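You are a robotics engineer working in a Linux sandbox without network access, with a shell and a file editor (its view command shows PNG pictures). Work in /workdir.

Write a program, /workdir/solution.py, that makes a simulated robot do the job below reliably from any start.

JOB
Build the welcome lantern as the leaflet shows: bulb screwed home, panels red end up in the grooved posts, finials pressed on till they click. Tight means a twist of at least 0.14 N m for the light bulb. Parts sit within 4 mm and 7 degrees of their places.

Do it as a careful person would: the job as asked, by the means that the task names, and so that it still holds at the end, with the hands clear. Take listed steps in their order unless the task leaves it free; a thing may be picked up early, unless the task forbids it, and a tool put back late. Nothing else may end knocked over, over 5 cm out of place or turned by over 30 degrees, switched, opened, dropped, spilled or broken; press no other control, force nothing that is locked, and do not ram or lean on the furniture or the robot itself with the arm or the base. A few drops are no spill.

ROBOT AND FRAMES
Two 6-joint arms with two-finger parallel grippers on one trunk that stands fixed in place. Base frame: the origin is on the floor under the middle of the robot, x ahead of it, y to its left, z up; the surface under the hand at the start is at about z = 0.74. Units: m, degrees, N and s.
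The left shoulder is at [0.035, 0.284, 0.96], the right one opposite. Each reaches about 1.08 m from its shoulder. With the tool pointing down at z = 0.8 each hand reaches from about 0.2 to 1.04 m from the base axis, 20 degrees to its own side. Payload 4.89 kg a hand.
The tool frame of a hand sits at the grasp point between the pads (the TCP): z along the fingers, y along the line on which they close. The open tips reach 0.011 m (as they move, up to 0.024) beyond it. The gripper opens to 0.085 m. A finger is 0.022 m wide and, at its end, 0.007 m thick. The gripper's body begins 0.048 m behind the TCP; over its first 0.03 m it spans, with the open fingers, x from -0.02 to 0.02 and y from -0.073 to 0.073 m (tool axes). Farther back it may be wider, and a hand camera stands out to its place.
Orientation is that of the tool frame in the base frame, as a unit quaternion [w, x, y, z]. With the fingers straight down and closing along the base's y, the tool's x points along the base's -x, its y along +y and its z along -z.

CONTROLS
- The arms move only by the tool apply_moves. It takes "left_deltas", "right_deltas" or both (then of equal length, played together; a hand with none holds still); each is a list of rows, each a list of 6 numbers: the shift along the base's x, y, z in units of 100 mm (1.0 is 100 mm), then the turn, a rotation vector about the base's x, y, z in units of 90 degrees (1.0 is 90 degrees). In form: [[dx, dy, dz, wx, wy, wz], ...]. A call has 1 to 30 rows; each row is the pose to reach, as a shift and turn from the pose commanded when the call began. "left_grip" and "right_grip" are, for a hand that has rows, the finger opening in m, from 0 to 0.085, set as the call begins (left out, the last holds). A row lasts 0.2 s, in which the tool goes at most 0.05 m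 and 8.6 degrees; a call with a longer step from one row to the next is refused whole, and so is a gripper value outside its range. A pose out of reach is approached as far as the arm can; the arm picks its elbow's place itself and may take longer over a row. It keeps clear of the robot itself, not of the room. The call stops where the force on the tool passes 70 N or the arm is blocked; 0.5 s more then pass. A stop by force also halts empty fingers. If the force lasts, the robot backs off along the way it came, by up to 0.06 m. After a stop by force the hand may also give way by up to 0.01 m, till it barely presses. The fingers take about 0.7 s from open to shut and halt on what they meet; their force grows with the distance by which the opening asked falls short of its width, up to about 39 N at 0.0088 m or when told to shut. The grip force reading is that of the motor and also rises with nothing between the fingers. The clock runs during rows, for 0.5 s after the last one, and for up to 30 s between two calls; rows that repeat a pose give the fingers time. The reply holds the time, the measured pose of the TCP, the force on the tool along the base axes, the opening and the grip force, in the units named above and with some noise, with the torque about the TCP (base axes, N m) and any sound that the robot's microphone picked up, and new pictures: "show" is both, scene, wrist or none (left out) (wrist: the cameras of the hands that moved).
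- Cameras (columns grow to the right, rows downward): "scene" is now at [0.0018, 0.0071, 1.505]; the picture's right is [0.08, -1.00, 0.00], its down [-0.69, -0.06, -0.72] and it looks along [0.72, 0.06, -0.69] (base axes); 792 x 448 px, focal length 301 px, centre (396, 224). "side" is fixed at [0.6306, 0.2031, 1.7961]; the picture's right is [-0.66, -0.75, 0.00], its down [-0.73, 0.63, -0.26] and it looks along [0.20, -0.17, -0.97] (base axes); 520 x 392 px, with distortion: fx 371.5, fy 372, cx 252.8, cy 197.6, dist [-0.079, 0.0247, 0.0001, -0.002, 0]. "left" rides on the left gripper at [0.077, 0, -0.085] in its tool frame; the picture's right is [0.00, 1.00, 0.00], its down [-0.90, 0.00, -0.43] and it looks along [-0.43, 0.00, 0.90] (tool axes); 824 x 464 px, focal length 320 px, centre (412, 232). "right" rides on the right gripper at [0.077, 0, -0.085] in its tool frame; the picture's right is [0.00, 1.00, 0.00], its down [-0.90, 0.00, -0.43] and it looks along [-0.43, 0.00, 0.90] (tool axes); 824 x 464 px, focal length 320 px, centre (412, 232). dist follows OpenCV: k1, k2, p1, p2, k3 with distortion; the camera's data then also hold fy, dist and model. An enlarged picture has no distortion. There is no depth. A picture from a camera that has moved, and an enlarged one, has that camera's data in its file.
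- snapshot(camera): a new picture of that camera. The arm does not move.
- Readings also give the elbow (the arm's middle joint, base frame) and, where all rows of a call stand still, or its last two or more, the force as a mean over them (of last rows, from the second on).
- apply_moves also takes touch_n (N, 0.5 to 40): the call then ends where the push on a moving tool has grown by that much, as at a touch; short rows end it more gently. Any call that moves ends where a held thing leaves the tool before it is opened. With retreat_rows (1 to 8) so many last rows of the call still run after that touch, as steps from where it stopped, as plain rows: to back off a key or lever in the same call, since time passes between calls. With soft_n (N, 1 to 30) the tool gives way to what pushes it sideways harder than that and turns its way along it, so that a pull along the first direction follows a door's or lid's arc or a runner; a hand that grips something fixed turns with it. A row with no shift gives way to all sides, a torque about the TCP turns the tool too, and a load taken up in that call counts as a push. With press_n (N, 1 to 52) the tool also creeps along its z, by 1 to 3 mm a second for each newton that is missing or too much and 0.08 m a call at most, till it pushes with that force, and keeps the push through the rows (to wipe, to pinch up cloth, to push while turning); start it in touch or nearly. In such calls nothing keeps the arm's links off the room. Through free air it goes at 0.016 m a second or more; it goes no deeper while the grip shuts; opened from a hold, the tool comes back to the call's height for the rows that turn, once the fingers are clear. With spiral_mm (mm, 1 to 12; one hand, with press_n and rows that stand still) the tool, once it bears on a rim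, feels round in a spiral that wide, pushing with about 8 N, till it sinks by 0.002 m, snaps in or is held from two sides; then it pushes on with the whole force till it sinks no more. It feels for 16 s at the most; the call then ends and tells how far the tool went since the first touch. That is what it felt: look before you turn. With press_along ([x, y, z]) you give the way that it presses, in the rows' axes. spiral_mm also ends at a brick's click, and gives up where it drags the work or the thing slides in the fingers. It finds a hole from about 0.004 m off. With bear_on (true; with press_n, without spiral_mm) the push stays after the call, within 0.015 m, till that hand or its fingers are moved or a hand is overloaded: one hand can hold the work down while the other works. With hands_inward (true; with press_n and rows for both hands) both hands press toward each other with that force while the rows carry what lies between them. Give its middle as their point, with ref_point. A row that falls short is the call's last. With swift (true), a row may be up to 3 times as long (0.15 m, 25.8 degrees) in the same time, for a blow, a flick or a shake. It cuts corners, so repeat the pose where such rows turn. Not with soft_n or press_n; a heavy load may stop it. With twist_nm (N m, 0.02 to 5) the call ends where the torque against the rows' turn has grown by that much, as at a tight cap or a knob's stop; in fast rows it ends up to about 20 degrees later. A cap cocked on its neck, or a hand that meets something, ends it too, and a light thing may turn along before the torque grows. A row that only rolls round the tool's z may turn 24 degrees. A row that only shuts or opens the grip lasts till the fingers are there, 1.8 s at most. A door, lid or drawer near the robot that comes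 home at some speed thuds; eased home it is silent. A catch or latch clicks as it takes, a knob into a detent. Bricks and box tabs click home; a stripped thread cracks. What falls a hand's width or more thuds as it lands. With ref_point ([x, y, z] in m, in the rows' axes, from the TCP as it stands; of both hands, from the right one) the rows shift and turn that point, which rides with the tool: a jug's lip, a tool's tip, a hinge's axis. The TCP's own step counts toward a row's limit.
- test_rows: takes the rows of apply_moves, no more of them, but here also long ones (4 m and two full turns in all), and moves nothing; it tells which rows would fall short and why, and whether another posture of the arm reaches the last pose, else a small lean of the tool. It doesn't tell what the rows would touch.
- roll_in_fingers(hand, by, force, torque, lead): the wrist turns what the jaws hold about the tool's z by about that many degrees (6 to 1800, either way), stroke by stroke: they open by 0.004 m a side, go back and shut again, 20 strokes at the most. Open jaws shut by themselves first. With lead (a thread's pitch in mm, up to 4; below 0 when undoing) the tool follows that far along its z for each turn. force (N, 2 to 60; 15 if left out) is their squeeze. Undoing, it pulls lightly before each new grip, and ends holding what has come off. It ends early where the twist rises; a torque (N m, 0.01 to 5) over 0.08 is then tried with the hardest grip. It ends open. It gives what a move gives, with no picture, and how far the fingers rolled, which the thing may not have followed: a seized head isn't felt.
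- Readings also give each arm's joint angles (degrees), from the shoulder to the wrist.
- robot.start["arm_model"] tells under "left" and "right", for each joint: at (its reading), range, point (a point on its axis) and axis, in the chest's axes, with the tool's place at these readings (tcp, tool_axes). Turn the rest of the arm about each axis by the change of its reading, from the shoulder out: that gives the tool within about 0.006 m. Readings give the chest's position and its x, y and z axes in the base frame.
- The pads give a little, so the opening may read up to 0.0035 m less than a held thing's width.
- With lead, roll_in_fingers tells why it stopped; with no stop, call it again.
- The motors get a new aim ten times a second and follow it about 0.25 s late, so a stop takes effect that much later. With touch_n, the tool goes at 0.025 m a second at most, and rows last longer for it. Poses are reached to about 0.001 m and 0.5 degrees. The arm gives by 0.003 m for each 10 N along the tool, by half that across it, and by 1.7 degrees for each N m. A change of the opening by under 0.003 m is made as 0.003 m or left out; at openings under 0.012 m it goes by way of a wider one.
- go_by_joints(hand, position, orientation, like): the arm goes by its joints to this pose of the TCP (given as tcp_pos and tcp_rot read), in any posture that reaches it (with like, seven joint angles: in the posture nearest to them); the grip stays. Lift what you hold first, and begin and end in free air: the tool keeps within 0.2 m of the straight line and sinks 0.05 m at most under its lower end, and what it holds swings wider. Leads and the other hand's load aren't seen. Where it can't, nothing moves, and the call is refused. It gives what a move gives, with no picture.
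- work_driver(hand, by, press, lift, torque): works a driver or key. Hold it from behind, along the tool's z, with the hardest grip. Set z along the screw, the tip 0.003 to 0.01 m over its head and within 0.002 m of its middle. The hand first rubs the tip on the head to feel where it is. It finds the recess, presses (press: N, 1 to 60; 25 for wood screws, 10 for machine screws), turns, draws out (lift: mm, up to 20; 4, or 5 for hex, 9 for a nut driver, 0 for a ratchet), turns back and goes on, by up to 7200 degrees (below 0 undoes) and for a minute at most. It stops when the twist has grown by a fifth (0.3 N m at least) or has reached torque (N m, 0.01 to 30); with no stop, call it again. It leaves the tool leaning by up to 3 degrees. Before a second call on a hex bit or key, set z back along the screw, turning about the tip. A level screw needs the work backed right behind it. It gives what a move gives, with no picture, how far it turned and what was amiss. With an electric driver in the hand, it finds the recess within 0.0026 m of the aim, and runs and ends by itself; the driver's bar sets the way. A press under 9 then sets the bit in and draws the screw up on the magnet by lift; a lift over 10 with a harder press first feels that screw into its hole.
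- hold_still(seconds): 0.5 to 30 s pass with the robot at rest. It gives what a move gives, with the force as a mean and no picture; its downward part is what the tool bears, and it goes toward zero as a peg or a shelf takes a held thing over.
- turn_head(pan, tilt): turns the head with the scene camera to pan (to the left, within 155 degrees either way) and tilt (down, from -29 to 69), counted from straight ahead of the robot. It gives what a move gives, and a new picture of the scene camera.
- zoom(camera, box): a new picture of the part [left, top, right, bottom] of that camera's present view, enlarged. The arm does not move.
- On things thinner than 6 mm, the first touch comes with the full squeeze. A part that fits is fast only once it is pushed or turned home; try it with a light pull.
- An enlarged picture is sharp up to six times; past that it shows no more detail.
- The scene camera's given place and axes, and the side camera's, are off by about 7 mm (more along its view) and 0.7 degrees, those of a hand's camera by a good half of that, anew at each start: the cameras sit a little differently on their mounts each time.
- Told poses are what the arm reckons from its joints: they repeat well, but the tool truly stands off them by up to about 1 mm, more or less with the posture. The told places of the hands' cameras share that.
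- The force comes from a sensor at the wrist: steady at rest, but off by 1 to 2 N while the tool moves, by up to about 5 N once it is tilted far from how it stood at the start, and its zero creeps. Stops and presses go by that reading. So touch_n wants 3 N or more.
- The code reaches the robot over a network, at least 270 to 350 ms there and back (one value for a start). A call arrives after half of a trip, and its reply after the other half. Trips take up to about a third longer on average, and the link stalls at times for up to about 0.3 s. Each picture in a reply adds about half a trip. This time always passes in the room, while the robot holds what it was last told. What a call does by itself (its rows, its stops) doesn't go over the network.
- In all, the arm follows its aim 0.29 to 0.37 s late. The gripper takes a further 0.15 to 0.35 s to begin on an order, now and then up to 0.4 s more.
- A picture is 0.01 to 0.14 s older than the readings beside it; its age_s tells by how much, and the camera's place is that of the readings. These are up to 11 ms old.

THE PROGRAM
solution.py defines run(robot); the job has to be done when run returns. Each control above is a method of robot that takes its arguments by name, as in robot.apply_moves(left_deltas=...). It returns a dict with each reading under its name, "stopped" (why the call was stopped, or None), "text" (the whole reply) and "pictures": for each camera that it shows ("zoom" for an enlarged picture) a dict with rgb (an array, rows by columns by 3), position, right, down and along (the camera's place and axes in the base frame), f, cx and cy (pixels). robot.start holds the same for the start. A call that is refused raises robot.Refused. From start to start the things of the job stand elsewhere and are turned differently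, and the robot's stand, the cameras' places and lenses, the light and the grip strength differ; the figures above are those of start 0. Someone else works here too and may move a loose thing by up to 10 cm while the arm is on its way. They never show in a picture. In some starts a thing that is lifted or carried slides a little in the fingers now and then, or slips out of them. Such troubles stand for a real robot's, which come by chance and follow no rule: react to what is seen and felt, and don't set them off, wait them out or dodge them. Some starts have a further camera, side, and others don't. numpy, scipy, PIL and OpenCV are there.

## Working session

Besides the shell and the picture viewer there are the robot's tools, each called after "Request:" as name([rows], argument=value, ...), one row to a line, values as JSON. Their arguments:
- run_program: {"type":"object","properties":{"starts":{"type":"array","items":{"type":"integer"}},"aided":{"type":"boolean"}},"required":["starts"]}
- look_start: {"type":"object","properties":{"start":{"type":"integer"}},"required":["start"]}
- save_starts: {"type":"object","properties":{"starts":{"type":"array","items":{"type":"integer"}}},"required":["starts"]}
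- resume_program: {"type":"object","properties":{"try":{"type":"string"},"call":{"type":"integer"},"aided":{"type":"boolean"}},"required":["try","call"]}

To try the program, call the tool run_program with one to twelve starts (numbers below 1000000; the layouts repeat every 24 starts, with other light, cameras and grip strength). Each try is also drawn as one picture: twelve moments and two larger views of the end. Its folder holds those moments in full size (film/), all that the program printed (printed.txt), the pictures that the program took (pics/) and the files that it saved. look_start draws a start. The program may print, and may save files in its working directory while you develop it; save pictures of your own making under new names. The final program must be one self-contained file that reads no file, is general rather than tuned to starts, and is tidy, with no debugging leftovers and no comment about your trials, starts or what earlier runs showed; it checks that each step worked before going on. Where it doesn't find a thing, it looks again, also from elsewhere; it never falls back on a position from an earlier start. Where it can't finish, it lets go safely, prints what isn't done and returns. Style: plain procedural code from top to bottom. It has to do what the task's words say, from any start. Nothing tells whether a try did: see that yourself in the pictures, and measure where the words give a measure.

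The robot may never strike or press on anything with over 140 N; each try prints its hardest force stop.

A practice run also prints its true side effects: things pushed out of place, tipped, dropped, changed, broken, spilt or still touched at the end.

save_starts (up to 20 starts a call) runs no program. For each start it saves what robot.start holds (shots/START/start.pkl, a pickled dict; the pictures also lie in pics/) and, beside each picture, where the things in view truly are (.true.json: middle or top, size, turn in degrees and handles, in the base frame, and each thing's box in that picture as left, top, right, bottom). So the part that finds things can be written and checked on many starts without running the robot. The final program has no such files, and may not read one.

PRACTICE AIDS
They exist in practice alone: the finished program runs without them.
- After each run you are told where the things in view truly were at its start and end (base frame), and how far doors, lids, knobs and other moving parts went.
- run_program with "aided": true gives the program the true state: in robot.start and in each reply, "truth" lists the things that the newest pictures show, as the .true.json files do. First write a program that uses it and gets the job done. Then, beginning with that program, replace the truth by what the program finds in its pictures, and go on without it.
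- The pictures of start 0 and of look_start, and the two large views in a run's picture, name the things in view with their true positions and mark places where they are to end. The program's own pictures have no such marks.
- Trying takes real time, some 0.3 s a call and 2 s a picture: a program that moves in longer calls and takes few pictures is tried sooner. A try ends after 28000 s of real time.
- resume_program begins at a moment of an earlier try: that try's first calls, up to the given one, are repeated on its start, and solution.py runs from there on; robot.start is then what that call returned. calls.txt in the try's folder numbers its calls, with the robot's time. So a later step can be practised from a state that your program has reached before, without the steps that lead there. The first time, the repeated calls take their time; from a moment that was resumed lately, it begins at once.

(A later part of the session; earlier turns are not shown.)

```bash
cd /workdir && cat dev/p6_fallen.py
```

```text
# ---------------------------------------------------------------- parts that no grip reaches

def strokes(name):
    """Ways to push a part toward the open, as (cost, first and last place of the fingertips)."""
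    T = things[name]
    skin, centre = extent(name, T), middle(name, T) * [1, 1, 0]
    shadow = skin * [1, 1, 0] + (TABLE + 0.003) * Z
    tips = np.vstack([circle(0.012, z, n=8) for z in (0, 0.02, 0.04)])
    backs, lengths = np.arange(0, 0.11, 0.002), np.arange(0.02, 0.19, 0.01)
    sunk = min(distance_to_things(skin, [name]).min(), 0) - 0.002
    for direction in circle(1, 0):
        moves = lengths[:, None, None] * direction
        ends = centre + moves[:, 0]
        free = np.logical_and.accumulate(distance_to_things(skin + moves, [name]).min(1) > sunk)
        reach = np.min([np.linalg.norm((ends - shoulder(hand))[:, :2], axis=1) for hand in SIDE], 0)
        room = distance_to_things(shadow + moves, [name]).min(1)
        costs = (10 * abs(lengths - 0.04) + 4 * rise(-room, -0.05, 0) + 2 * (room < 0.003) + 30 * np.maximum(reach - 0.8, 0)
                 + 20 * rise(-inland(ends), -0.09, -0.02) + 0.3 * tries["shove " + name] * chance.random())
        for height in np.arange(TABLE + 0.0015, skin[:, 2].max() - 0.0015, 0.002):
            trail = centre + height * Z - backs[:, None] * direction
            met = distance_to(trail[:, None] + np.arange(0.0015, 0.02, 0.002)[:, None] * Z, name, T).min(1) < 0.0003
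            if not met.any():
                continue
            way = trail[met][-1] + np.r_[-0.02, -0.01, 0, lengths - 0.008][:, None] * direction
            clear = np.logical_and.accumulate(distance_to_things(way[:, None] + tips, [name]).min(1) > 0.001)[3:]
            if (free & clear).any():
                k = np.where(free & clear, costs, np.inf).argmin()
                yield costs[k], way[0], way[k + 3]
            if (clear >= free).all():
                break


def shove(name):
    """Pushes a part with the shut fingertips off what it leans on, out of a corner, or nearer."""
    turns = np.array([shift(z=0.011 * abs(np.sin(np.radians(tilt)))) @ pointing(yaw, tilt) @ shift(z=-fingertip(0))
                      for yaw in range(0, 360, 15) for tilt in range(-60, 61, 15)])
    best = (np.inf, None)
    for (cost, first, last), hand in itertools.product(sorted(strokes(name), key=lambda stroke: stroke[0]), SIDE):
        poses = shift(*first) @ turns
        costs = cost + awkwardness(hand, poses, 0, []) / 4 + strain(hand, poses @ STANDOFF) / 20
        for point in np.linspace(first, last, 7)[1:]:
            left = costs < best[0]
            costs[left] += awkwardness(hand, shift(*point) @ turns[left], 0, [name]) / 24
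        if costs.min() < best[0]:
            best = (costs.min(), (hand, poses[costs.argmin()], last - first))
    if best[1] is None:
        raise Trouble(f"the {kind_of(name)} is out of reach")
    hand, G, motion = best[1]
    tries["shove " + name] += 1
    park(OTHER[hand])
    travel(hand, G @ STANDOFF, 0)
    set_grip(hand, 0)
    del things[name]
    if straight(hand, G, 0.004, touch_n=4):
        G = shift(z=0.001) @ tool(hand)
    settle(hand, G)
    stopped = straight(hand, shift(*motion) @ G, 0.005, touch_n=7)
    log('   shove', name, hand, fmt(G @ DOWN), motion.round(3), 'went', (tool(hand) - G)[:3, 3].round(3), stopped, force(hand)) #D
    straight(hand, shift(*-0.004 * unit(motion)) @ tool(hand) @ STANDOFF, 0.008, touch_n=10)


# A panel is too wide for the fingers, so one that lies flat is dragged till its red end juts over the table's edge.
# Its state is a turn, a distance from that edge and a place along it, counted in steps.
TURNS, DEPTHS, ALONG = np.arange(-180, 180, 15), np.arange(0.026, 0.56, 0.01), np.arange(-0.62, 0.625, 0.01)
# It follows the fingertips round only while it also moves on.
MOVES = [(a, i * (1 + abs(a)), j * (1 + abs(a))) for a in (-1, 0, 1) for i in (-1, 0, 1) for j in (-1, 0, 1) if i or j]
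DRAG_GAP = 0.079


def flat_pose(angle, depth, along):
    return now["table"] @ shift(depth, along) @ turn(Z, angle) @ RESTING["panel"][0]


def flat_state(T):
    local = inv(now["table"]) @ T
    across = np.cross(local[:3, 0], Z) * np.sign(local[2, 1])
    return heading(across), *middle("panel", local)[:2]


def lies_flat(T):
    return abs(T[2, 1]) > 0.997 and middle("panel", T)[2] < TABLE + 0.006


def drag_costs(name):
    """For each state of the panel, how much it is to be shunned. Small parts count little: they can be laid aside."""
    fine = lattice(np.arange(-0.064, 0.65, 0.005), np.arange(-0.71, 0.712, 0.005), [0.003]).reshape(143, -1, 3)
    points, inner = apply(now["table"], fine), np.s_[18:17 + 2 * len(DEPTHS):2, 18:17 + 2 * len(ALONG):2]
    any_room, room = [distance_to_things(points, [name] + others).astype(np.float32) for others in ([], small_loose_parts())]
    far = 8 * rise(np.min([np.linalg.norm((points - shoulder(hand))[..., :2], axis=2) for hand in SIDE], 0), 0.9, 1.02)
    costs = []
    for angle in TURNS:
        footprint = np.zeros((35, 35), np.uint8)
        corners = 17 + apply(turn(Z, angle), oblong(0.064, 0.049, 0))[:, 1::-1] / 0.005
        cv2.fillConvexPoly(footprint, corners.round().astype(np.int32), 1)
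        gap, any_gap = cv2.erode(room, footprint), cv2.erode(any_room, footprint)
        overlap = cv2.filter2D(rise(-room, -0.005, 0), -1, footprint / footprint.sum())
        cost = 1 + far + 2 * rise(-any_gap, -0.012, 0) + 2 * rise(-gap, -0.02, 0) + 60 * rise(-gap, -0.004, 0) + 1500 * overlap
        costs.append(cost[inner] + 20 * (DEPTHS[:, None] < 0.07) * (abs(wrap(angle - 180)) > 15))
    return np.array(costs)


def way_to_edge(name):
    """The states through which the panel is best dragged to a place where a hand can take it."""
    costs = drag_costs(name)
    offered = np.array([flat_pose(180, DEPTHS[0], y) for y in ALONG])
    grips = [offered @ shift(z=-0.012) @ S @ pointing(0, tilt) @ shift(z=-0.016) for S in QUARTERS[::2] for tilt in (0, -22, 22)]
    values = np.full(np.add(costs.shape, (0, 4, 4)), np.inf)
    inner = values[:, 2:-2, 2:-2]
    taking = np.min([awkwardness(hand, G, gap_for(name), [name], 98) + strain(hand, G @ STANDOFF, 98)
                     for hand in SIDE for G in grips], 0)
    inner[0, 0] = costs[0, 0] + 5 * np.maximum.reduce([np.roll(taking, k) for k in (-1, 0, 1)])
    for _, (a, i, j) in itertools.product(range(30), MOVES):
        onward = np.roll(values, -a, 0)[:, 2 + i:2 + i + len(DEPTHS), 2 + j:2 + j + len(ALONG)]
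        np.minimum(inner, onward + costs * np.hypot(i, j), out=inner)
    angle, depth, along = flat_state(things[name])
    way = [(abs(wrap(TURNS - angle)).argmin(), abs(DEPTHS - depth).argmin(), abs(ALONG - along).argmin())]
    while way[-1][:2] != (0, 0):
        a, i, j = way[-1]
        way.append(min((((a + da) % len(TURNS), i + di, j + dj) for da, di, dj in MOVES),
                       key=lambda s: values[s[0], s[1] + 2, s[2] + 2] + costs[way[-1]] * np.hypot(s[1] - i, s[2] - j)))
        if len(way) > 100 or not np.isfinite(values[way[-1][0], way[-1][1] + 2, way[-1][2] + 2]):
            raise Trouble("there is no way to drag the panel")
    return [(TURNS[a], DEPTHS[i], ALONG[j]) for a, i, j in way]


def choose_press(name, motions):
    """The hand and pose in which the open fingertips best take the panel through these motions; and how many of them."""
    T = things[name]
    face = T @ shift(z=-0.064) @ turn(X, -90 * np.sign(T[2, 1])) @ shift(z=0.002)
    tips, best = oblong(0.011, DRAG_GAP / 2 + 0.007, 0), (np.inf, None)
    feet = [shift(x, y) @ S for x in (0, -0.015, 0.015, -0.035, 0.035) for y in (0, -0.015, 0.015, -0.03, 0.03, -0.048, 0.048)
            for S in SPINS[::2]]
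    feet = [F for F in feet if (abs(apply(F, tips)[:, :2]) < (0.047, 0.06)).all()]
    choices = [(face @ F, face @ F @ shift(z=0.011 * abs(np.sin(np.radians(tilt)))) @ pointing(0, tilt) @ shift(z=-fingertip(DRAG_GAP)),
                (tilt / 25) ** 2 + 400 * (F[:2, 3] ** 2).sum()) for F in feet for tilt in range(-45, 46, 15)]
    feet, poses, extra = map(np.array, zip(*choices))
    for hand in SIDE:
        costs = extra + strain(hand, shift(z=0.04) @ poses)
        for count, M in enumerate([UPRIGHT] + motions):
            costs[inland(placed(M @ feet, tips)).min(1) < 0.008] = np.inf
            left = np.isfinite(costs)
            costs[left] += awkwardness(hand, M @ poses[left], DRAG_GAP, [name]) / 4
            if count and costs.min() - 3 * count < best[0]:
                best = (costs.min() - 3 * count, (hand, poses[costs.argmin()], count))
    if best[1] is None:
        raise Trouble("the fallen panel is out of reach")
    return best[1]


def drag_stroke(name, way):
    """Presses the fingertips lightly on the panel, and drags it over the first steps of the way."""
    T = things[name]
    motions = [flat_pose(*step) @ inv(T) for step in way[1:6] or way]
    hand, G, count = choose_press(name, motions)
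    park(OTHER[hand])
    travel(hand, shift(z=0.025) @ G, DRAG_GAP)
    straight(hand, shift(z=-0.005) @ G, 0.003, touch_n=3)
    pressing = {"press_n": 5, "press_along": [0, 0, -1]}
    play(hand, [tool(hand)] * 3, **pressing)
    corners = [M @ tool(hand) for M in [UPRIGHT] + motions[:count]]
    play(hand, [P for A, B in zip(corners, corners[1:]) for P in between(A, B, 0.005)] + corners[-1:], **pressing)
    log('   stroke', hand, np.round(flat_state(T), 3).tolist(), count, 'of', len(way) - 1, np.round(flat_state(motions[count - 1] @ T), 3).tolist(), force(hand)) #D
    things[name] = flat_pose(*flat_state(tool(hand) @ inv(corners[0]) @ T))
    straight(hand, shift(z=0.05) @ tool(hand), touch_n=8)
    return hand


def drag_to_edge(name):
    """Drags a flat panel to the table's edge, looking after each stroke."""
    things[name] = flat_pose(*flat_state(things[name]))
    for _ in range(14):
        way = way_to_edge(name)
        swept = np.vstack([extent(name, flat_pose(*step)) for step in way[2:] or way])
        for other in small_loose_parts():
            if distance_to(swept, other, things[other]).min() < 0.002 and tries["clear " + other] < 2:
                tries["clear " + other] += 1
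                return lay_aside(other, swept)
        hand = drag_stroke(name, way)
        T = things[name]
        view = take_picture(hand, extent(name, T), 0.03)
        guesses = [turn_about(T, a, middle(name, T)) for a in sorted(range(-45, 46, 3), key=abs)]
        things[name], share = best_fit(name, guesses, [view], UPRIGHT, (0.005, 0.005, 0, 0, 0, 5), (X, Y), 0.025)
        note('dragged', hand, view, [(name, things[name])], share) #D
        if share < 0.5:
            del things[name]
            raise Trouble("the panel did not follow the fingers")
        angle, depth, _ = flat_state(things[name])
        if abs(wrap(angle - 180)) < 9 and depth < DEPTHS[0] + 0.006:
            return


def rescue_panel(name):
    """Brings a fallen panel a step nearer to where its red end can be taken."""
    goals = [(flat_pose(angle, depth, y) @ S, abs(wrap(angle - 180)) / 90) for y in np.arange(-0.55, 0.56, 0.05) for S in QUARTERS[::2]
             for angle, depth in ((180, 0.026), (90, 0.014), (-90, 0.014), (0, 0.026))]
    goals = [(P, cost) for P, cost in goals if distance_to_things(extent(name, P), [name]).min() > 0.02]
    if lies_flat(things[name]):
        drag_to_edge(name)
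    elif choose(name, goals, 0.015) and (hand := take(name, lambda: goals, 0.015)):
        set_down(hand, goals)
    else:
        shove(name)
```

```bash
cd /workdir && cat dev/p5_handling.py
```

```text
# ---------------------------------------------------------------- choosing grips

STANDOFF = shift(z=-0.045)
SPINS = [turn(Z, a) for a in range(0, 360, 15)]
QUARTERS = [turn(Z, a) for a in range(0, 360, 90)]
# Round parts: the point that the pads take. Others: all such points, as poses with z toward the hand, and their costs.
GRIP_POINT = {"base": (0, 0, 0.016), "ring": (0, 0, 0.007), "bulb": (0, 0, 0), "finial": (0, 0, 0.016)}
HOLDS = {
    "post": [(shift(z=-depth) @ Q, 25 * (depth - 0.02)) for depth in (0.02, 0.045, 0.07, 0.1) for Q in QUARTERS],
    "panel": [(shift(z=-0.064) @ turn(Y, a) @ shift(x, 0, half - 0.012) @ Q, 25 * abs(x))
              for a, half in ((0, 0.064), (90, 0.049), (180, 0.064), (270, 0.049))
              for x in (0, -0.025, 0.025) for Q in QUARTERS[::2]],
    "frame": [(R @ shift(x, -0.0585, -0.004) @ Q, 25 * abs(x))
              for R in QUARTERS for x in (0, -0.018, 0.018) for Q in QUARTERS[::2]],
}
# How far the fingers may reach below the point that they take, and how far the tool may lean.
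UNDERREACH = {"base": 0.012, "ring": 0.005, "bulb": 0.013, "post": 0.008, "panel": 0.012, "frame": 0.0032,
              "finial": 0.0078}
STEEPEST = {"post": 92, "panel": 98}
# How far a part is lifted to come free, and how high over its place it is lined up.
LIFT = {"post": 0.025, "panel": 0.03}
HOVER = {"ring": 0.038, "bulb": 0.02, "post": 0.027, "panel": 0.156, "frame": 0.03, "finial": 0.021}
# How far from its final height a part may be when it counts as put in.
SEATED = {"ring": 0.004, "bulb": 0.005, "post": 0.004, "panel": 0.004, "frame": 0.004, "finial": 0.007}
# Where a part is aimed, beside its measured place, in one attempt after the other.
AIMS = [(0, 0), (0, 0), (0.0008, 0), (0, 0.0008), (-0.0008, 0), (0, -0.0008), (0, 0)]
# For each place in the lantern, the poses in which a part may sit there, in the base's own frame.
PLACES = {
    "ring": [SPINS],
    "bulb": [[shift(z=0.068) @ S for S in SPINS]],
    "post": [[Q @ shift(-0.055, -0.055, 0.13)] for Q in QUARTERS],
    "panel": [[Q @ shift(0, -0.055, 0.128) @ S for S in QUARTERS[::2]] for Q in QUARTERS],
    "frame": [[shift(z=0.138) @ Q for Q in QUARTERS]],
    "finial": [[Q @ shift(-0.055, -0.055, 0.138) @ S for S in SPINS] for Q in QUARTERS],
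}


def gap_for(name):
    return WIDTH[kind_of(name)] + (0.014 if kind_of(name) in ("finial", "post") else 0.02)


def grips_for(name, T, askew=False):
    """Tool poses that hold the part at T, and a cost for each. With askew it may turn a little in the fingers."""
    kind = kind_of(name)
    tilts = np.arange(-120, 121, 7.5) if kind == "post" else np.arange(-60, 61, 7.5)
    if kind in HOLDS:
        choices = [(T @ H @ pointing(0, tilt), cost + min(abs(tilt) / 60, 1) ** 2)
                   for H, cost in HOLDS[kind] for tilt in tilts]
    else:
        point, axis = apply(T, GRIP_POINT[kind]), T[:3, 2]
        along = heading(axis) if 20 < lean(T) < 160 else 0
        choices = [at(point, pointing(along + yaw, tilt)) for yaw in range(0, 360, 15) for tilt in tilts]
        limit = {"finial": 1.1, "bulb": 0.5}.get(kind, 0.1) if askew else 0.1
        choices = [(G, 2 * abs(G[:3, 1] @ axis)) for G in choices if abs(G[:3, 1] @ axis) < limit]
    grips, costs = map(np.array, zip(*choices))
    lowest = 0.011 * (abs(grips[:, 2, 0]) + abs(grips[:, 2, 2]))
    raised = np.maximum(lowest - np.minimum(UNDERREACH[kind], grips[:, 2, 3] - TABLE - 0.003), 0)
    grips[:, :3, 3] += raised[:, None] * unit(Z - grips[:, 2:3, 1] * grips[:, :3, 1])
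    grips = grips @ shift(z=0.011 - fingertip(WIDTH[kind] - 0.002))
    if kind in ("bulb", "finial") and lean(T) > 30:
        costs = costs + ((grips @ turn(Y, -38))[:, :3, 2] @ T[:3, 2]) ** 4
    for G in bad_grips:
        alike = (np.linalg.norm(grips[:, :3, 3] - G[:3, 3], axis=1) < 0.012) & (grips[:, :3, 2] @ G[:3, 2] > 0.98)
        costs = costs + 1.5 * (alike & (abs(grips[:, :3, 1] @ G[:3, 1]) > 0.9))
    body = gripper_balls(gap_for(name))
    body = body[body[:, 2] < -0.04]
    clear = (distance_to(placed(grips, body[:, :3]), name, T) - body[:, 3]).min(1) > 0.002
    return grips[clear], costs[clear]


def strain(hand, T, steepest=62):
    """How awkward tool poses are for the arm; infinite where they are out of its reach."""
    Q = posture(hand, T)
    stretch, swing, roll = np.hypot(Q[:, 1], Q[:, 2]), np.degrees(Q[:, 4]), np.degrees(Q[:, 5])
    tilt = lean(np.reshape(T, (-1, 4, 4)) @ DOWN)
    cost = (tilt / 45) ** 2 + (np.maximum(stretch - 0.76, 0) / 0.045) ** 2 + (swing / 70) ** 4 + (roll / 170) ** 4
    cost += 2 * rise(SIDE[hand] * swing, 50, 56)
    return np.where(within_reach(Q) & (tilt < steepest), cost, np.inf)


def crowding(hand, T, width, ignore):
    """A cost for how close the hand comes to things at these poses, open and on its way in."""
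    room = np.min([clearance(hand, posture(hand, U), width, ignore, grazing=True, other=parked(OTHER[hand]))
                   for U in (T, T @ shift(z=-0.025))], 0)
    return np.where(room > 0.0008, (np.maximum(0.009 - room, 0) / 0.004) ** 2, np.inf)


def awkwardness(hand, T, width, ignore, steepest=62):
    """Strain and crowding together."""
    costs = strain(hand, T, steepest)
    costs[np.isfinite(costs)] += crowding(hand, T[np.isfinite(costs)], width, ignore)
    return costs


def choose(name, goals, hover, askew=False, hands=tuple(SIDE)):
    """The best hand, grip and goal (its index) for taking a part to one of the goals, given as (pose, cost)."""
    if not goals:
        return None
    kind, best = kind_of(name), (np.inf, None)
    poses, extra = map(np.array, zip(*goals))
    steepest = STEEPEST.get(kind, 62)
    for hand in hands:
        if hand in held:
            grips, costs, T = tool(hand)[None], np.zeros(1), tool(hand) @ held[hand][1]
        else:
            T = things[name]
            grips, costs = grips_for(name, T, askew)
            costs = costs + sum(weight * strain(hand, poses, steepest) for weight, poses in (
                (1, grips), (0.05, grips @ STANDOFF), (0.05, shift(z=LIFT.get(kind, 0.015)) @ grips)))
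            costs += 2 * max(-SIDE[hand] * T[1, 3], 0)
            grips, costs = grips[costs < np.inf], costs[costs < np.inf]
            if len(grips):
                costs += crowding(hand, grips, gap_for(name), [name, "spacer"] if kind == "frame" else [name])
        if not (costs < np.inf).any():
            continue
        ends = (poses[None] @ inv(T) @ grips[:, None]).reshape(-1, 4, 4)
        total = (costs[:, None] + extra).ravel() + sum(strain(hand, shift(z=z) @ ends, steepest) for z in (0, hover)) / 2
        order = np.argsort(total)
        for batch in np.array_split(order[:min(np.isfinite(total).sum(), 2000)], 10):
            if len(batch) and total[batch[0]] < best[0]:
                cost = total[batch] + crowding(hand, ends[batch], gap_for(name), [name, "base"] if kind == "ring" else [name])
                if cost.min() < best[0]:
                    k = batch[cost.argmin()]
                    best = (cost.min(), (hand, grips[k // len(poses)], k % len(poses)))
    return best[1]


# ---------------------------------------------------------------- picking up and putting down

def pick_up(hand, name, grip):
    """From the standoff: closes the fingers on the part and lifts it."""
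    kind = kind_of(name)
    near = grip @ shift(z=-0.02)
    touched = straight(hand, near, 0.008, touch_n=6)
    if not touched:
        settle(hand, near)
        touched = straight(hand, grip, 0.004, touch_n=6)
    if touched: log('   touched', (inv(grip) @ tool(hand))[:3, 3].round(4), force(hand)) #D
    if touched and apart(tool(hand), grip)[0] < 0.0035:
        touched = straight(hand, shift(z=0.0015) @ tool(hand))
    if not touched:
        set_grip(hand, 0)
    log('   closed on', name, opening(hand), now[hand + '_grip_force'], force(hand), 'off', (inv(grip) @ tool(hand))[:3, 3].round(4)); now['t grip'] = now['t'] #D
    if touched or not 0.6 * WIDTH[kind] < opening(hand) < WIDTH[kind] + (0.008 if kind == "finial" else 0.002):
        bad_grips.append(grip)
        set_grip(hand, gap_for(name))
        straight(hand, grip @ STANDOFF)
        raise Trouble(f"the fingers did not close on the {kind}")
    T = things.pop(name)
    now.update({"taken from": T, "held width": WIDTH[kind]})
    held[hand] = (name, shift(*(inv(tool(hand)) @ grip)[:3, 3] * [1, 0, 1]) @ inv(grip) @ T)
    straight(hand, shift(z=LIFT.get(kind, 0.015)) @ tool(hand), 0.006)


def nearer_hand(name):
    return min(SIDE, key=lambda hand: np.linalg.norm(things[name][:3, 3] - shoulder(hand)))


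def take(name, goals, hover, askew=False):
    """Goes to a part, measures it and picks it up. Returns the hand, or None if no grip leads to a goal."""
    plan = choose(name, goals(), hover, askew)
    hand = plan[0] if plan else nearer_hand(name)
    for _ in SIDE:
        views = inspect(hand, name)
        if name == "bulb" and things[name][2, 3] < TABLE + 0.005:
            raise Trouble("the bulb stands on its head, where it cannot be taken safely")
        plan = choose(name, goals(), hover, askew, [hand]) or choose(name, goals(), hover, askew, [OTHER[hand]])
        if plan is None or plan[0] == hand:
            break
        hand = plan[0]
    if plan is None:
        return None
    park(OTHER[hand])
    travel(hand, plan[1] @ STANDOFF, gap_for(name))
    views.append(take_picture(hand, extent(name, things[name])))
    examine(name, views)
    grip = min(grips_for(name, things[name], askew)[0], key=lambda G: np.dot(apart(G, plan[1]), (1, 0.002)))
    log('   grip', name, hand, fmt(grip @ DOWN), np.round(apart(grip, plan[1]), 4)) #D
    distance, angle = apart(grip, plan[1])
    if distance > 0.012 or angle > 15:
        raise Trouble(f"the {kind_of(name)} has moved")
    straight(hand, grip @ STANDOFF)
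    pick_up(hand, name, grip)
    return hand


def let_go(hand):
    name, grip = held.pop(hand)
    things[name] = tool(hand) @ grip
    set_grip(hand, gap_for(name))
    straight(hand, tool(hand) @ STANDOFF, 0.008)


def lower(hand, goal):
    """Lowers the hand till it touches; returns how far above the goal that is."""
    if tool(hand)[2, 3] - goal[2, 3] > 0.035:
        if straight(hand, shift(z=0.01) @ goal, 0.005, rest=0, touch_n=5):
            return tool(hand)[2, 3] - goal[2, 3]
    straight(hand, shift(z=-0.004) @ goal, 0.002, touch_n=4)
    return tool(hand)[2, 3] - goal[2, 3]


def free_spots(name, near, room):
    """Places on the table with that much room round them, nearest to the given point first."""
    grid = np.array([(x, y, TABLE + 0.01) for x in np.arange(0.58, 0.9, 0.01) for y in np.arange(-0.6, 0.61, 0.01)])
    grid = grid[(inland(grid) > (0.07 if name == "base" else 0.11)) & (distance_to_things(grid, [name]) > room)]
    return sorted(grid * [1, 1, 0] + TABLE * Z, key=lambda p: np.linalg.norm(p[:2] - near[:2]))


def set_down(hand, goals):
    """Puts what the hand holds at one of the goals."""
    name = held[hand][0]
    plan = choose(name, goals, 0.015, hands=[hand])
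    if plan is None:
        raise Trouble(f"there is no place to put the {kind_of(name)} down")
    P = goals[plan[2]][0]
    travel(hand, shift(z=0.015) @ P @ inv(held[hand][1]), step=0.02 if name == "base" else 0.036)
    left = lower(hand, P @ inv(held[hand][1]))
    log('   set down', name, fmt(P), 'left', round(left, 4)) #D
    let_go(hand)
    things[name] = P


def open_places(name, rest, avoid):
    """Goals at which a part rests in the open, away from the points to avoid, its top toward the nearer shoulder."""
    kind, goals = kind_of(name), []
    rolls = QUARTERS[::2] if lean(rest) == 0 or kind == "panel" else QUARTERS if kind == "post" else SPINS
    for hand in SIDE:
        spots = free_spots(name, np.array([0.7, 0.3 * SIDE[hand]]), 0.1 if kind in HOLDS else 0.06)
        for spot in itertools.islice((p for p in spots if np.linalg.norm(avoid - p, axis=1).min() > 0.06), 1):
            facing = heading(shoulder(hand) - spot)
            goals += [(shift(*spot) @ turn(Z, facing + a) @ rest @ S, bool(lean(rest)) * (a / 35) ** 2)
                      for a in range(-90, 91, 15) for S in rolls]
    return goals


def lay_aside(name, avoid):
    """Lays a loose part in the open or, if it cannot be taken, pushes it toward there."""
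    kind, T = kind_of(name), things[name]
    rest = RESTING[kind][int(kind == "frame" or kind == "finial" and lean(T) < 30)]
    goals = open_places(name, rest, avoid)
    hand = take(name, lambda: goals, 0.015, askew=True)
    if hand is None:
        shove(name)
    else:
        set_down(hand, goals)


def put_back(hand):
    """Puts a held part where it came from, or in the open. A post does not go back into its narrow hole."""
    name = held[hand][0]
    kind, lantern = kind_of(name), extent("base", now["base was"])
    standing = shift(z=-extent(name, UPRIGHT)[:, 2].min())
    goals = [(P, cost + 10) for P, cost in open_places(name, standing, lantern)]
    if lean(RESTING[kind][0]):
        goals += [(P, cost + 3) for P, cost in open_places(name, RESTING[kind][0], lantern)]
    set_down(hand, goals + [(now["taken from"], 0)] * (kind != "post"))


def free_places(kind):
    taken = {slot for name, (slot, _) in mounted.items() if kind_of(name) == kind}
    return [(slot, T) for slot, poses in enumerate(PLACES[kind]) if slot not in taken for T in poses]


def bring_over(hand, places):
    """Brings the held part over the place, of those given as (pose, cost), that suits its seat in the fingers best."""
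    name, grip = held[hand]
    kind = kind_of(name)
    park(OTHER[hand])
    goals = [(things["base"] @ T, cost) for T, cost in places]
    stay = [np.dot(apart(shift(z=HOVER[kind]) @ P, tool(hand) @ grip), (1, 0.001)) < 0.06 for P, _ in goals]
    plan = choose(name, [(P, cost - 2 * close) for (P, cost), close in zip(goals, stay)], HOVER[kind], hands=[hand])
    if plan is None:
        raise Trouble(f"the {kind} cannot be brought to its place")
    travel(hand, shift(z=HOVER[kind]) @ goals[plan[2]][0] @ inv(grip))
    return places[plan[2]][0]


def insert(hand, places):
    """Brings the held part to one of these places in the lantern and lets it go there."""
    name = held[hand][0]
    kind = kind_of(name)
    above = shift(z=HOVER[kind])
    place = bring_over(hand, places)
    for x, y in AIMS:
        for moves in range(3):
            if apart(tool(OTHER[hand]), parked(OTHER[hand]))[0] < 0.02:
                watch(hand)
            measure_held(hand)
            aim = shift(x, y) @ things["base"] @ place @ inv(held[hand][1])
            distance, angle = apart(tool(hand), above @ aim)
            if distance < 0.005 and angle < 3 * (1 + moves):
                break
            place = bring_over(hand, places)
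        else:
            continue
        for _ in range(2):
            try:
                straight(hand, above @ aim, 0.005)
                settle(hand, above @ aim)
                left = lower(hand, aim)
                break
            except InTheWay:
                straight(hand, above @ aim, 0.005)
                park(OTHER[hand])
                left = 1
        log('   lowered', name, 'left', round(left, 4), force(hand), 'side', ((tool(hand)[:3, 3] - aim[:3, 3]) * 1000).round(1)) #D
        if left < (0.006 if kind == "finial" else 0.003):
            let_go(hand)
            return
        straight(hand, above @ aim, 0.005)
    raise Trouble(f"the {kind} does not go into its place")


def seat_of(name):
    """The free place in the lantern in which the part sits, as (slot, pose in the base's frame), or None."""
    kind = kind_of(name)
    for slot, place in free_places(kind):
        offset, angle = difference(things["base"] @ place, things[name])
        if np.linalg.norm(offset[:2]) < 0.003 and abs(offset[2]) < SEATED[kind] and np.linalg.norm(angle) < 9:
            return slot, place
    return None


def check_standing(hand, name):
    """Looks whether a part is where it was let go."""
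    points = extent(name, things[name])
    views = [take_picture(h, points) for h in SIDE if h == hand or apart(tool(h), parked(h))[0] > 0.02]
    for view in views:
        del view["around"][name]
    fits = [refine(name, things[name], [view], UPRIGHT, (0.001, 0.001, 0.0005, 1, 1, 1), (10, 6, 3, 3)) for view in views]
    for view, fit in zip(views, fits): note('seated ' + name, view['hand'], view, [(name, fit[0])], fit[1]) #D
    T, share = max(fits, key=lambda fit: fit[1])
    if share < 0.5 or apart(T, things[name])[0] > 0.004:
        del things[name]
        raise Trouble(f"the {kind_of(name)} does not sit in its place")


def note_if_seated(name):
    """Counts the part as mounted if it sits in a free place of the lantern."""
    seat = seat_of(name)
    if seat:
        mounted[name] = seat
        place_base(things["base"])
    return bool(seat)


def mount(name):
    """Puts a part into the lantern. Where no grip leads there, it is first put where it can be taken better."""
    kind = kind_of(name)
    if seat_of(name):
        inspect(nearer_hand(name), name)
        if note_if_seated(name):
            return
    places, stopgaps = [(T, 0) for _, T in free_places(kind)], []
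    if kind == "post":
        # The far corners come first, so that no post has to be carried over another.
        places = [(T, 15 * (0.7 - apart(things["base"] @ T, things["post rack"])[0])) for T, _ in places]
        # If need be a post goes in with its grooves wrong, to be taken anew and turned.
        stopgaps = [(T @ Q, cost + 4) for T, cost in places for Q in QUARTERS[1:]]
    aims = places + stopgaps * int(lean(things[name]) > 15)
    hand = take(name, lambda: [(things["base"] @ T, cost) for T, cost in aims], HOVER[kind])
    if hand is None:
        return rescue_panel(name) if kind == "panel" else lay_aside(name, extent("base", things["base"]))
    insert(hand, places + stopgaps)
    check_standing(hand, name)
    note_if_seated(name)
```

```bash
cd /workdir && sed -n 120,260p runs/033_start149/log.txt | grep -v "cand \|still there"; ls runs/033_start149 | head -100 | tr '\n' ' '
```

```text
===== search 440.3
  found base (0.707 -0.001 0.770) yaw -82 lean 0>0 score 1.37 
  found ring (0.612 0.379 0.740) yaw -141 lean 0>0 merit 0.65 
  found finial 1 (0.993 0.118 0.748) yaw 95 lean 84>95 merit 0.84 
  found finial 2 (0.909 0.172 0.748) yaw -103 lean 84>-103 merit 0.83 
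  found finial 3 (0.776 -0.311 0.748) yaw -39 lean 84>-39 merit 0.82 
  found finial 4 (0.917 0.229 0.782) yaw 54 lean 135>46 score 1.10 
  found bulb (0.881 0.054 0.760) yaw -154 lean 72>-154 merit 0.66 
===== ring 483.4
 41 t 497 examine ring left (0.608 0.375 0.740) yaw -144 lean 0>0 share 0.78 
 42 t 503 examine ring left (0.608 0.376 0.741) yaw -143 lean 0>101 share 0.92 
 43 t 507 examine ring left (0.608 0.375 0.741) yaw -143 lean 0>101 share 0.94 
   grip ring left (0.608 0.375 0.764) yaw -15 lean 0>165 [0.0007 0.    ]
   closed on ring 0.0445 32.5 [-0.1 -0.2  0.4] off [ 0.0004  0.0001 -0.    ]
 47 t 534 held ring right (0.707 -0.000 0.808) yaw -157 lean 1>-82 share 0.87 
    in-hand [-0.2 -0.3 -0. ] [-0.5  0.  -0.1] base [-0.5  0.1] cam [-0.2 -0.6  0. ] share 0.32
TROUBLE ring the base is not where it was seen
   set down ring (0.608 0.375 0.741) yaw -143 lean 0>101 left -0.0
STATE 186 561.0
===== search 561.0
  found base (0.707 -0.001 0.770) yaw -172 lean 0>0 score 1.38 
  found ring (0.611 0.373 0.740) yaw 53 lean 0>0 merit 0.57 
  found finial 1 (0.989 0.141 0.748) yaw -80 lean 84>-80 merit 0.84 
  found finial 2 (0.908 0.170 0.748) yaw -108 lean 84>-108 merit 0.83 
  found finial 3 (0.775 -0.312 0.748) yaw -25 lean 84>-25 merit 0.80 
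  found bulb (0.880 0.054 0.760) yaw -156 lean 72>-156 merit 0.66 
===== ring 604.1
 54 t 617 examine ring left (0.608 0.375 0.740) yaw 53 lean 0>0 share 0.75 
 55 t 622 examine ring left (0.607 0.376 0.741) yaw 53 lean 0>133 share 0.93 
 56 t 626 examine ring left (0.608 0.375 0.741) yaw 53 lean 0>133 share 0.94 
   grip ring left (0.608 0.375 0.764) yaw -15 lean 0>165 [0.0009 0.    ]
   closed on ring 0.0445 32.9 [-0.4 -0.5  0.2] off [-0.0003  0.0006 -0.    ]
      > apply_moves 644.7 stopped in row 9 (left hand): the held thing left the tool; the commanded pose is now the measured one []
SLIP ring at (0.728 0.282 0.813) yaw 49 lean 0>130 after 4.6 s
TROUBLE ring the ring slipped out of the fingers
STATE 219 654.2
===== search 654.2
  found base (0.707 -0.000 0.770) yaw -172 lean 0>0 score 1.40 
  found ring (0.735 0.340 0.768) yaw -94 lean 152>-165 score 1.49 
  found finial 1 (0.907 0.171 0.748) yaw -100 lean 84>-100 merit 0.84 
  found finial 2 (0.987 0.141 0.748) yaw -72 lean 84>-72 merit 0.82 
  found finial 3 (0.796 -0.321 0.748) yaw 165 lean 84>165 merit 0.80 
  found finial 4 (0.917 0.229 0.771) yaw -1 lean 137>39 score 1.15 
  found bulb (0.883 0.055 0.760) yaw -139 lean 72>-139 merit 0.67 
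===== ring 698.3
 63 t 717 examine ring left (0.735 0.339 0.768) yaw -93 lean 152>-165 share 0.92 
 64 t 722 examine ring left (0.734 0.338 0.768) yaw -93 lean 152>-165 share 0.84 
 65 t 727 examine ring left (0.734 0.339 0.768) yaw -92 lean 152>-164 share 0.94 
 66 t 732 examine ring left (0.734 0.339 0.767) yaw -92 lean 151>-164 share 0.93 
   shove ring left (0.738 0.300 0.790) yaw -45 lean 15>135 [-0.039  0.147  0.   ] went [-0.039  0.147  0.001] None [-0.5 -0.5 -0.9]
===== search 756.4
  found base (0.710 -0.000 0.770) yaw 98 lean 0>0 score 1.36 
  found frame (0.747 0.356 0.763) yaw -4 lean 0>127 score 1.29 
  found ring (0.722 0.354 0.766) yaw 59 lean 90>59 score 1.06 
  found finial 1 (0.907 0.173 0.748) yaw -95 lean 84>-95 merit 0.83 
  found finial 2 (0.797 -0.321 0.748) yaw 165 lean 84>165 merit 0.82 
  found finial 3 (0.989 0.142 0.748) yaw -71 lean 84>-71 merit 0.82 
  found finial 4 (0.709 0.395 0.748) yaw -16 lean 84>-16 merit 0.57 
  found bulb (0.883 0.054 0.760) yaw -153 lean 72>-153 merit 0.68 
===== ring 800.0
 73 t 821 examine ring left (0.727 0.364 0.766) yaw 59 lean 90>59 share 0.39 
 74 t 826 examine ring left (0.726 0.364 0.766) yaw 59 lean 90>59 share 0.30 
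TROUBLE ring the ring is not where it was seen
STATE 271 832.5
===== search 832.5
  found base (0.707 -0.001 0.770) yaw -172 lean 0>0 score 1.36 
  found ring (0.732 0.372 0.758) yaw -70 lean 158>131 score 1.29 
  found finial 1 (0.993 0.119 0.748) yaw 94 lean 84>94 merit 0.84 
  found finial 2 (0.794 -0.323 0.748) yaw 157 lean 84>157 merit 0.83 
  found finial 3 (0.904 0.148 0.748) yaw 87 lean 84>87 merit 0.83 
  found bulb (0.882 0.055 0.760) yaw -172 lean 72>-172 merit 0.64 
===== ring 875.5
 81 t 891 examine ring left (0.729 0.372 0.758) yaw -75 lean 158>125 share 0.63 
 82 t 896 examine ring left (0.729 0.372 0.758) yaw -77 lean 158>123 share 0.23 
TROUBLE ring the ring is not where it was seen
STATE 292 902.2
===== search 902.2
  found base (0.708 0.001 0.770) yaw -174 lean 0>0 score 1.35 
calls.txt film film.png log.txt o007_examinefinial4.jpg o008_examinefinial4.jpg o009_examinefinial4.jpg o016_examinefinial1.jpg o017_examinefinial1.jpg o018_examinebase.jpg o019_examinebase.jpg o020_examinebase.jpg o021_baseagain.jpg o028_examinering.jpg o029_examinering.jpg o030_examinering.jpg o031_heldring.jpg o032_heldring.jpg o033_heldring.jpg o034_heldring.jpg o041_examinering.jpg o042_examinering.jpg o043_examinering.jpg o044_heldring.jpg o045_heldring.jpg o046_heldring.jpg o047_heldring.jpg o054_examinering.jpg o055_examinering.jpg o056_examinering.jpg o063_examinering.jpg o064_examinering.jpg o065_examinering.jpg o066_examinering.jpg o073_examinering.jpg o074_examinering.jpg o081_examinering.jpg o082_examinering.jpg o089_examinering.jpg o090_examinering.jpg o091_examinering.jpg o092_examinering.jpg o099_examinering.jpg o106_examinering.jpg o107_examinering.jpg o114_examinering.jpg o115_examinering.jpg o122_examinering.jpg o129_examinering.jpg o130_examinering.jpg pics printed.txt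 solution.py state_102.pkl state_144.pkl state_186.pkl state_219.pkl state_271.pkl state_292.pkl state_317.pkl state_336.pkl state_357.pkl state_378.pkl state_397.pkl state_418.pkl state_433.pkl state_52.pkl v001_survey.pkl v002_survey.pkl v003_survey.pkl v004_survey.pkl v005_survey.pkl v006_survey.pkl v007_examinefinial4.pkl v008_examinefinial4.pkl v009_examinefinial4.pkl v010_survey.pkl v011_survey.pkl v012_survey.pkl v013_survey.pkl v014_survey.pkl v015_survey.pkl v016_examinefinial1.pkl v017_examinefinial1.pkl v018_examinebase.pkl v019_examinebase.pkl v020_examinebase.pkl v021_baseagain.pkl v022_survey.pkl v023_survey.pkl v024_survey.pkl v025_survey.pkl v026_survey.pkl v027_survey.pkl v028_examinering.pkl v029_examinering.pkl v030_examinering.pkl v031_heldring.pkl v032_heldring.pkl v033_heldring.pkl 
```

```bash
cd /workdir && cat dev/mo.py && python dev/mo.py 033_start149 16 17 63 66 81 82 && sed -n 260,400p runs/033_start149/log.txt | grep -v "cand \|still there\|finial\|bulb\|found base"
```

```text
import sys, cv2, glob, numpy as np
run=sys.argv[1]; ks=list(map(int,sys.argv[2:]))
ims=[cv2.resize(cv2.imread(sorted(glob.glob(f'/workdir/runs/{run}/o{k:03d}_*.jpg'))[0]),(660,372)) for k in ks]
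if len(ims)%2: ims.append(ims[0]*0)
cv2.imwrite('/tmp/m.png',np.vstack([np.hstack(ims[i:i+2]) for i in range(0,len(ims),2)]))
  found ring (0.733 0.371 0.758) yaw 21 lean 157>108 score 1.22 
===== ring 945.4
 89 t 962 examine ring left (0.729 0.372 0.758) yaw 27 lean 157>115 share 0.68 
 90 t 967 examine ring left (0.729 0.372 0.758) yaw 26 lean 164>94 share 0.51 
 91 t 971 examine ring left (0.729 0.372 0.758) yaw 27 lean 164>95 share 0.85 
 92 t 976 examine ring left (0.729 0.372 0.758) yaw 25 lean 164>93 share 0.23 
TROUBLE ring the ring is not where it was seen
STATE 317 982.5
===== search 982.5
  found ring (0.732 0.361 0.780) yaw -66 lean 76>-135 score 1.11 
===== ring 1026.1
 99 t1041 examine ring left (0.742 0.364 0.780) yaw -67 lean 76>-136 share 0.23 
TROUBLE ring the ring is not where it was seen
STATE 336 1047.9
===== search 1047.9
  found ring (0.724 0.362 0.760) yaw -126 lean 4>30 score 1.13 
===== ring 1090.3
106 t1105 examine ring left (0.729 0.371 0.760) yaw -132 lean 4>24 share 0.36 
107 t1110 examine ring left (0.728 0.372 0.760) yaw -131 lean 4>25 share 0.28 
TROUBLE ring the ring is not where it was seen
STATE 357 1116.8
===== search 1116.8
  found ring (0.723 0.347 0.766) yaw -106 lean 4>-1 score 1.06 
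===== ring 1159.6
114 t1174 examine ring left (0.723 0.346 0.766) yaw -108 lean 4>-3 share 0.27 
115 t1179 examine ring left (0.729 0.335 0.766) yaw -111 lean 4>-6 share 0.33 
TROUBLE ring the ring is not where it was seen
STATE 378 1185.8
===== search 1185.8
  found ring (0.727 0.352 0.778) yaw -55 lean 68>-143 score 1.04 
===== ring 1228.7
122 t1243 examine ring left (0.737 0.361 0.778) yaw -50 lean 68>-139 share 0.23 
TROUBLE ring the ring is not where it was seen
STATE 397 1250.2
===== search 1250.2
  found ring (0.722 0.356 0.766) yaw 48 lean 90>48 score 1.04 
===== ring 1293.6
129 t1310 examine ring left (0.720 0.347 0.766) yaw 43 lean 90>43 share 0.31 
130 t1314 examine ring left (0.713 0.354 0.766) yaw 50 lean 90>50 share 0.37 
TROUBLE ring the ring is not where it was seen
STATE 418 1321.0
===== search 1321.0
```

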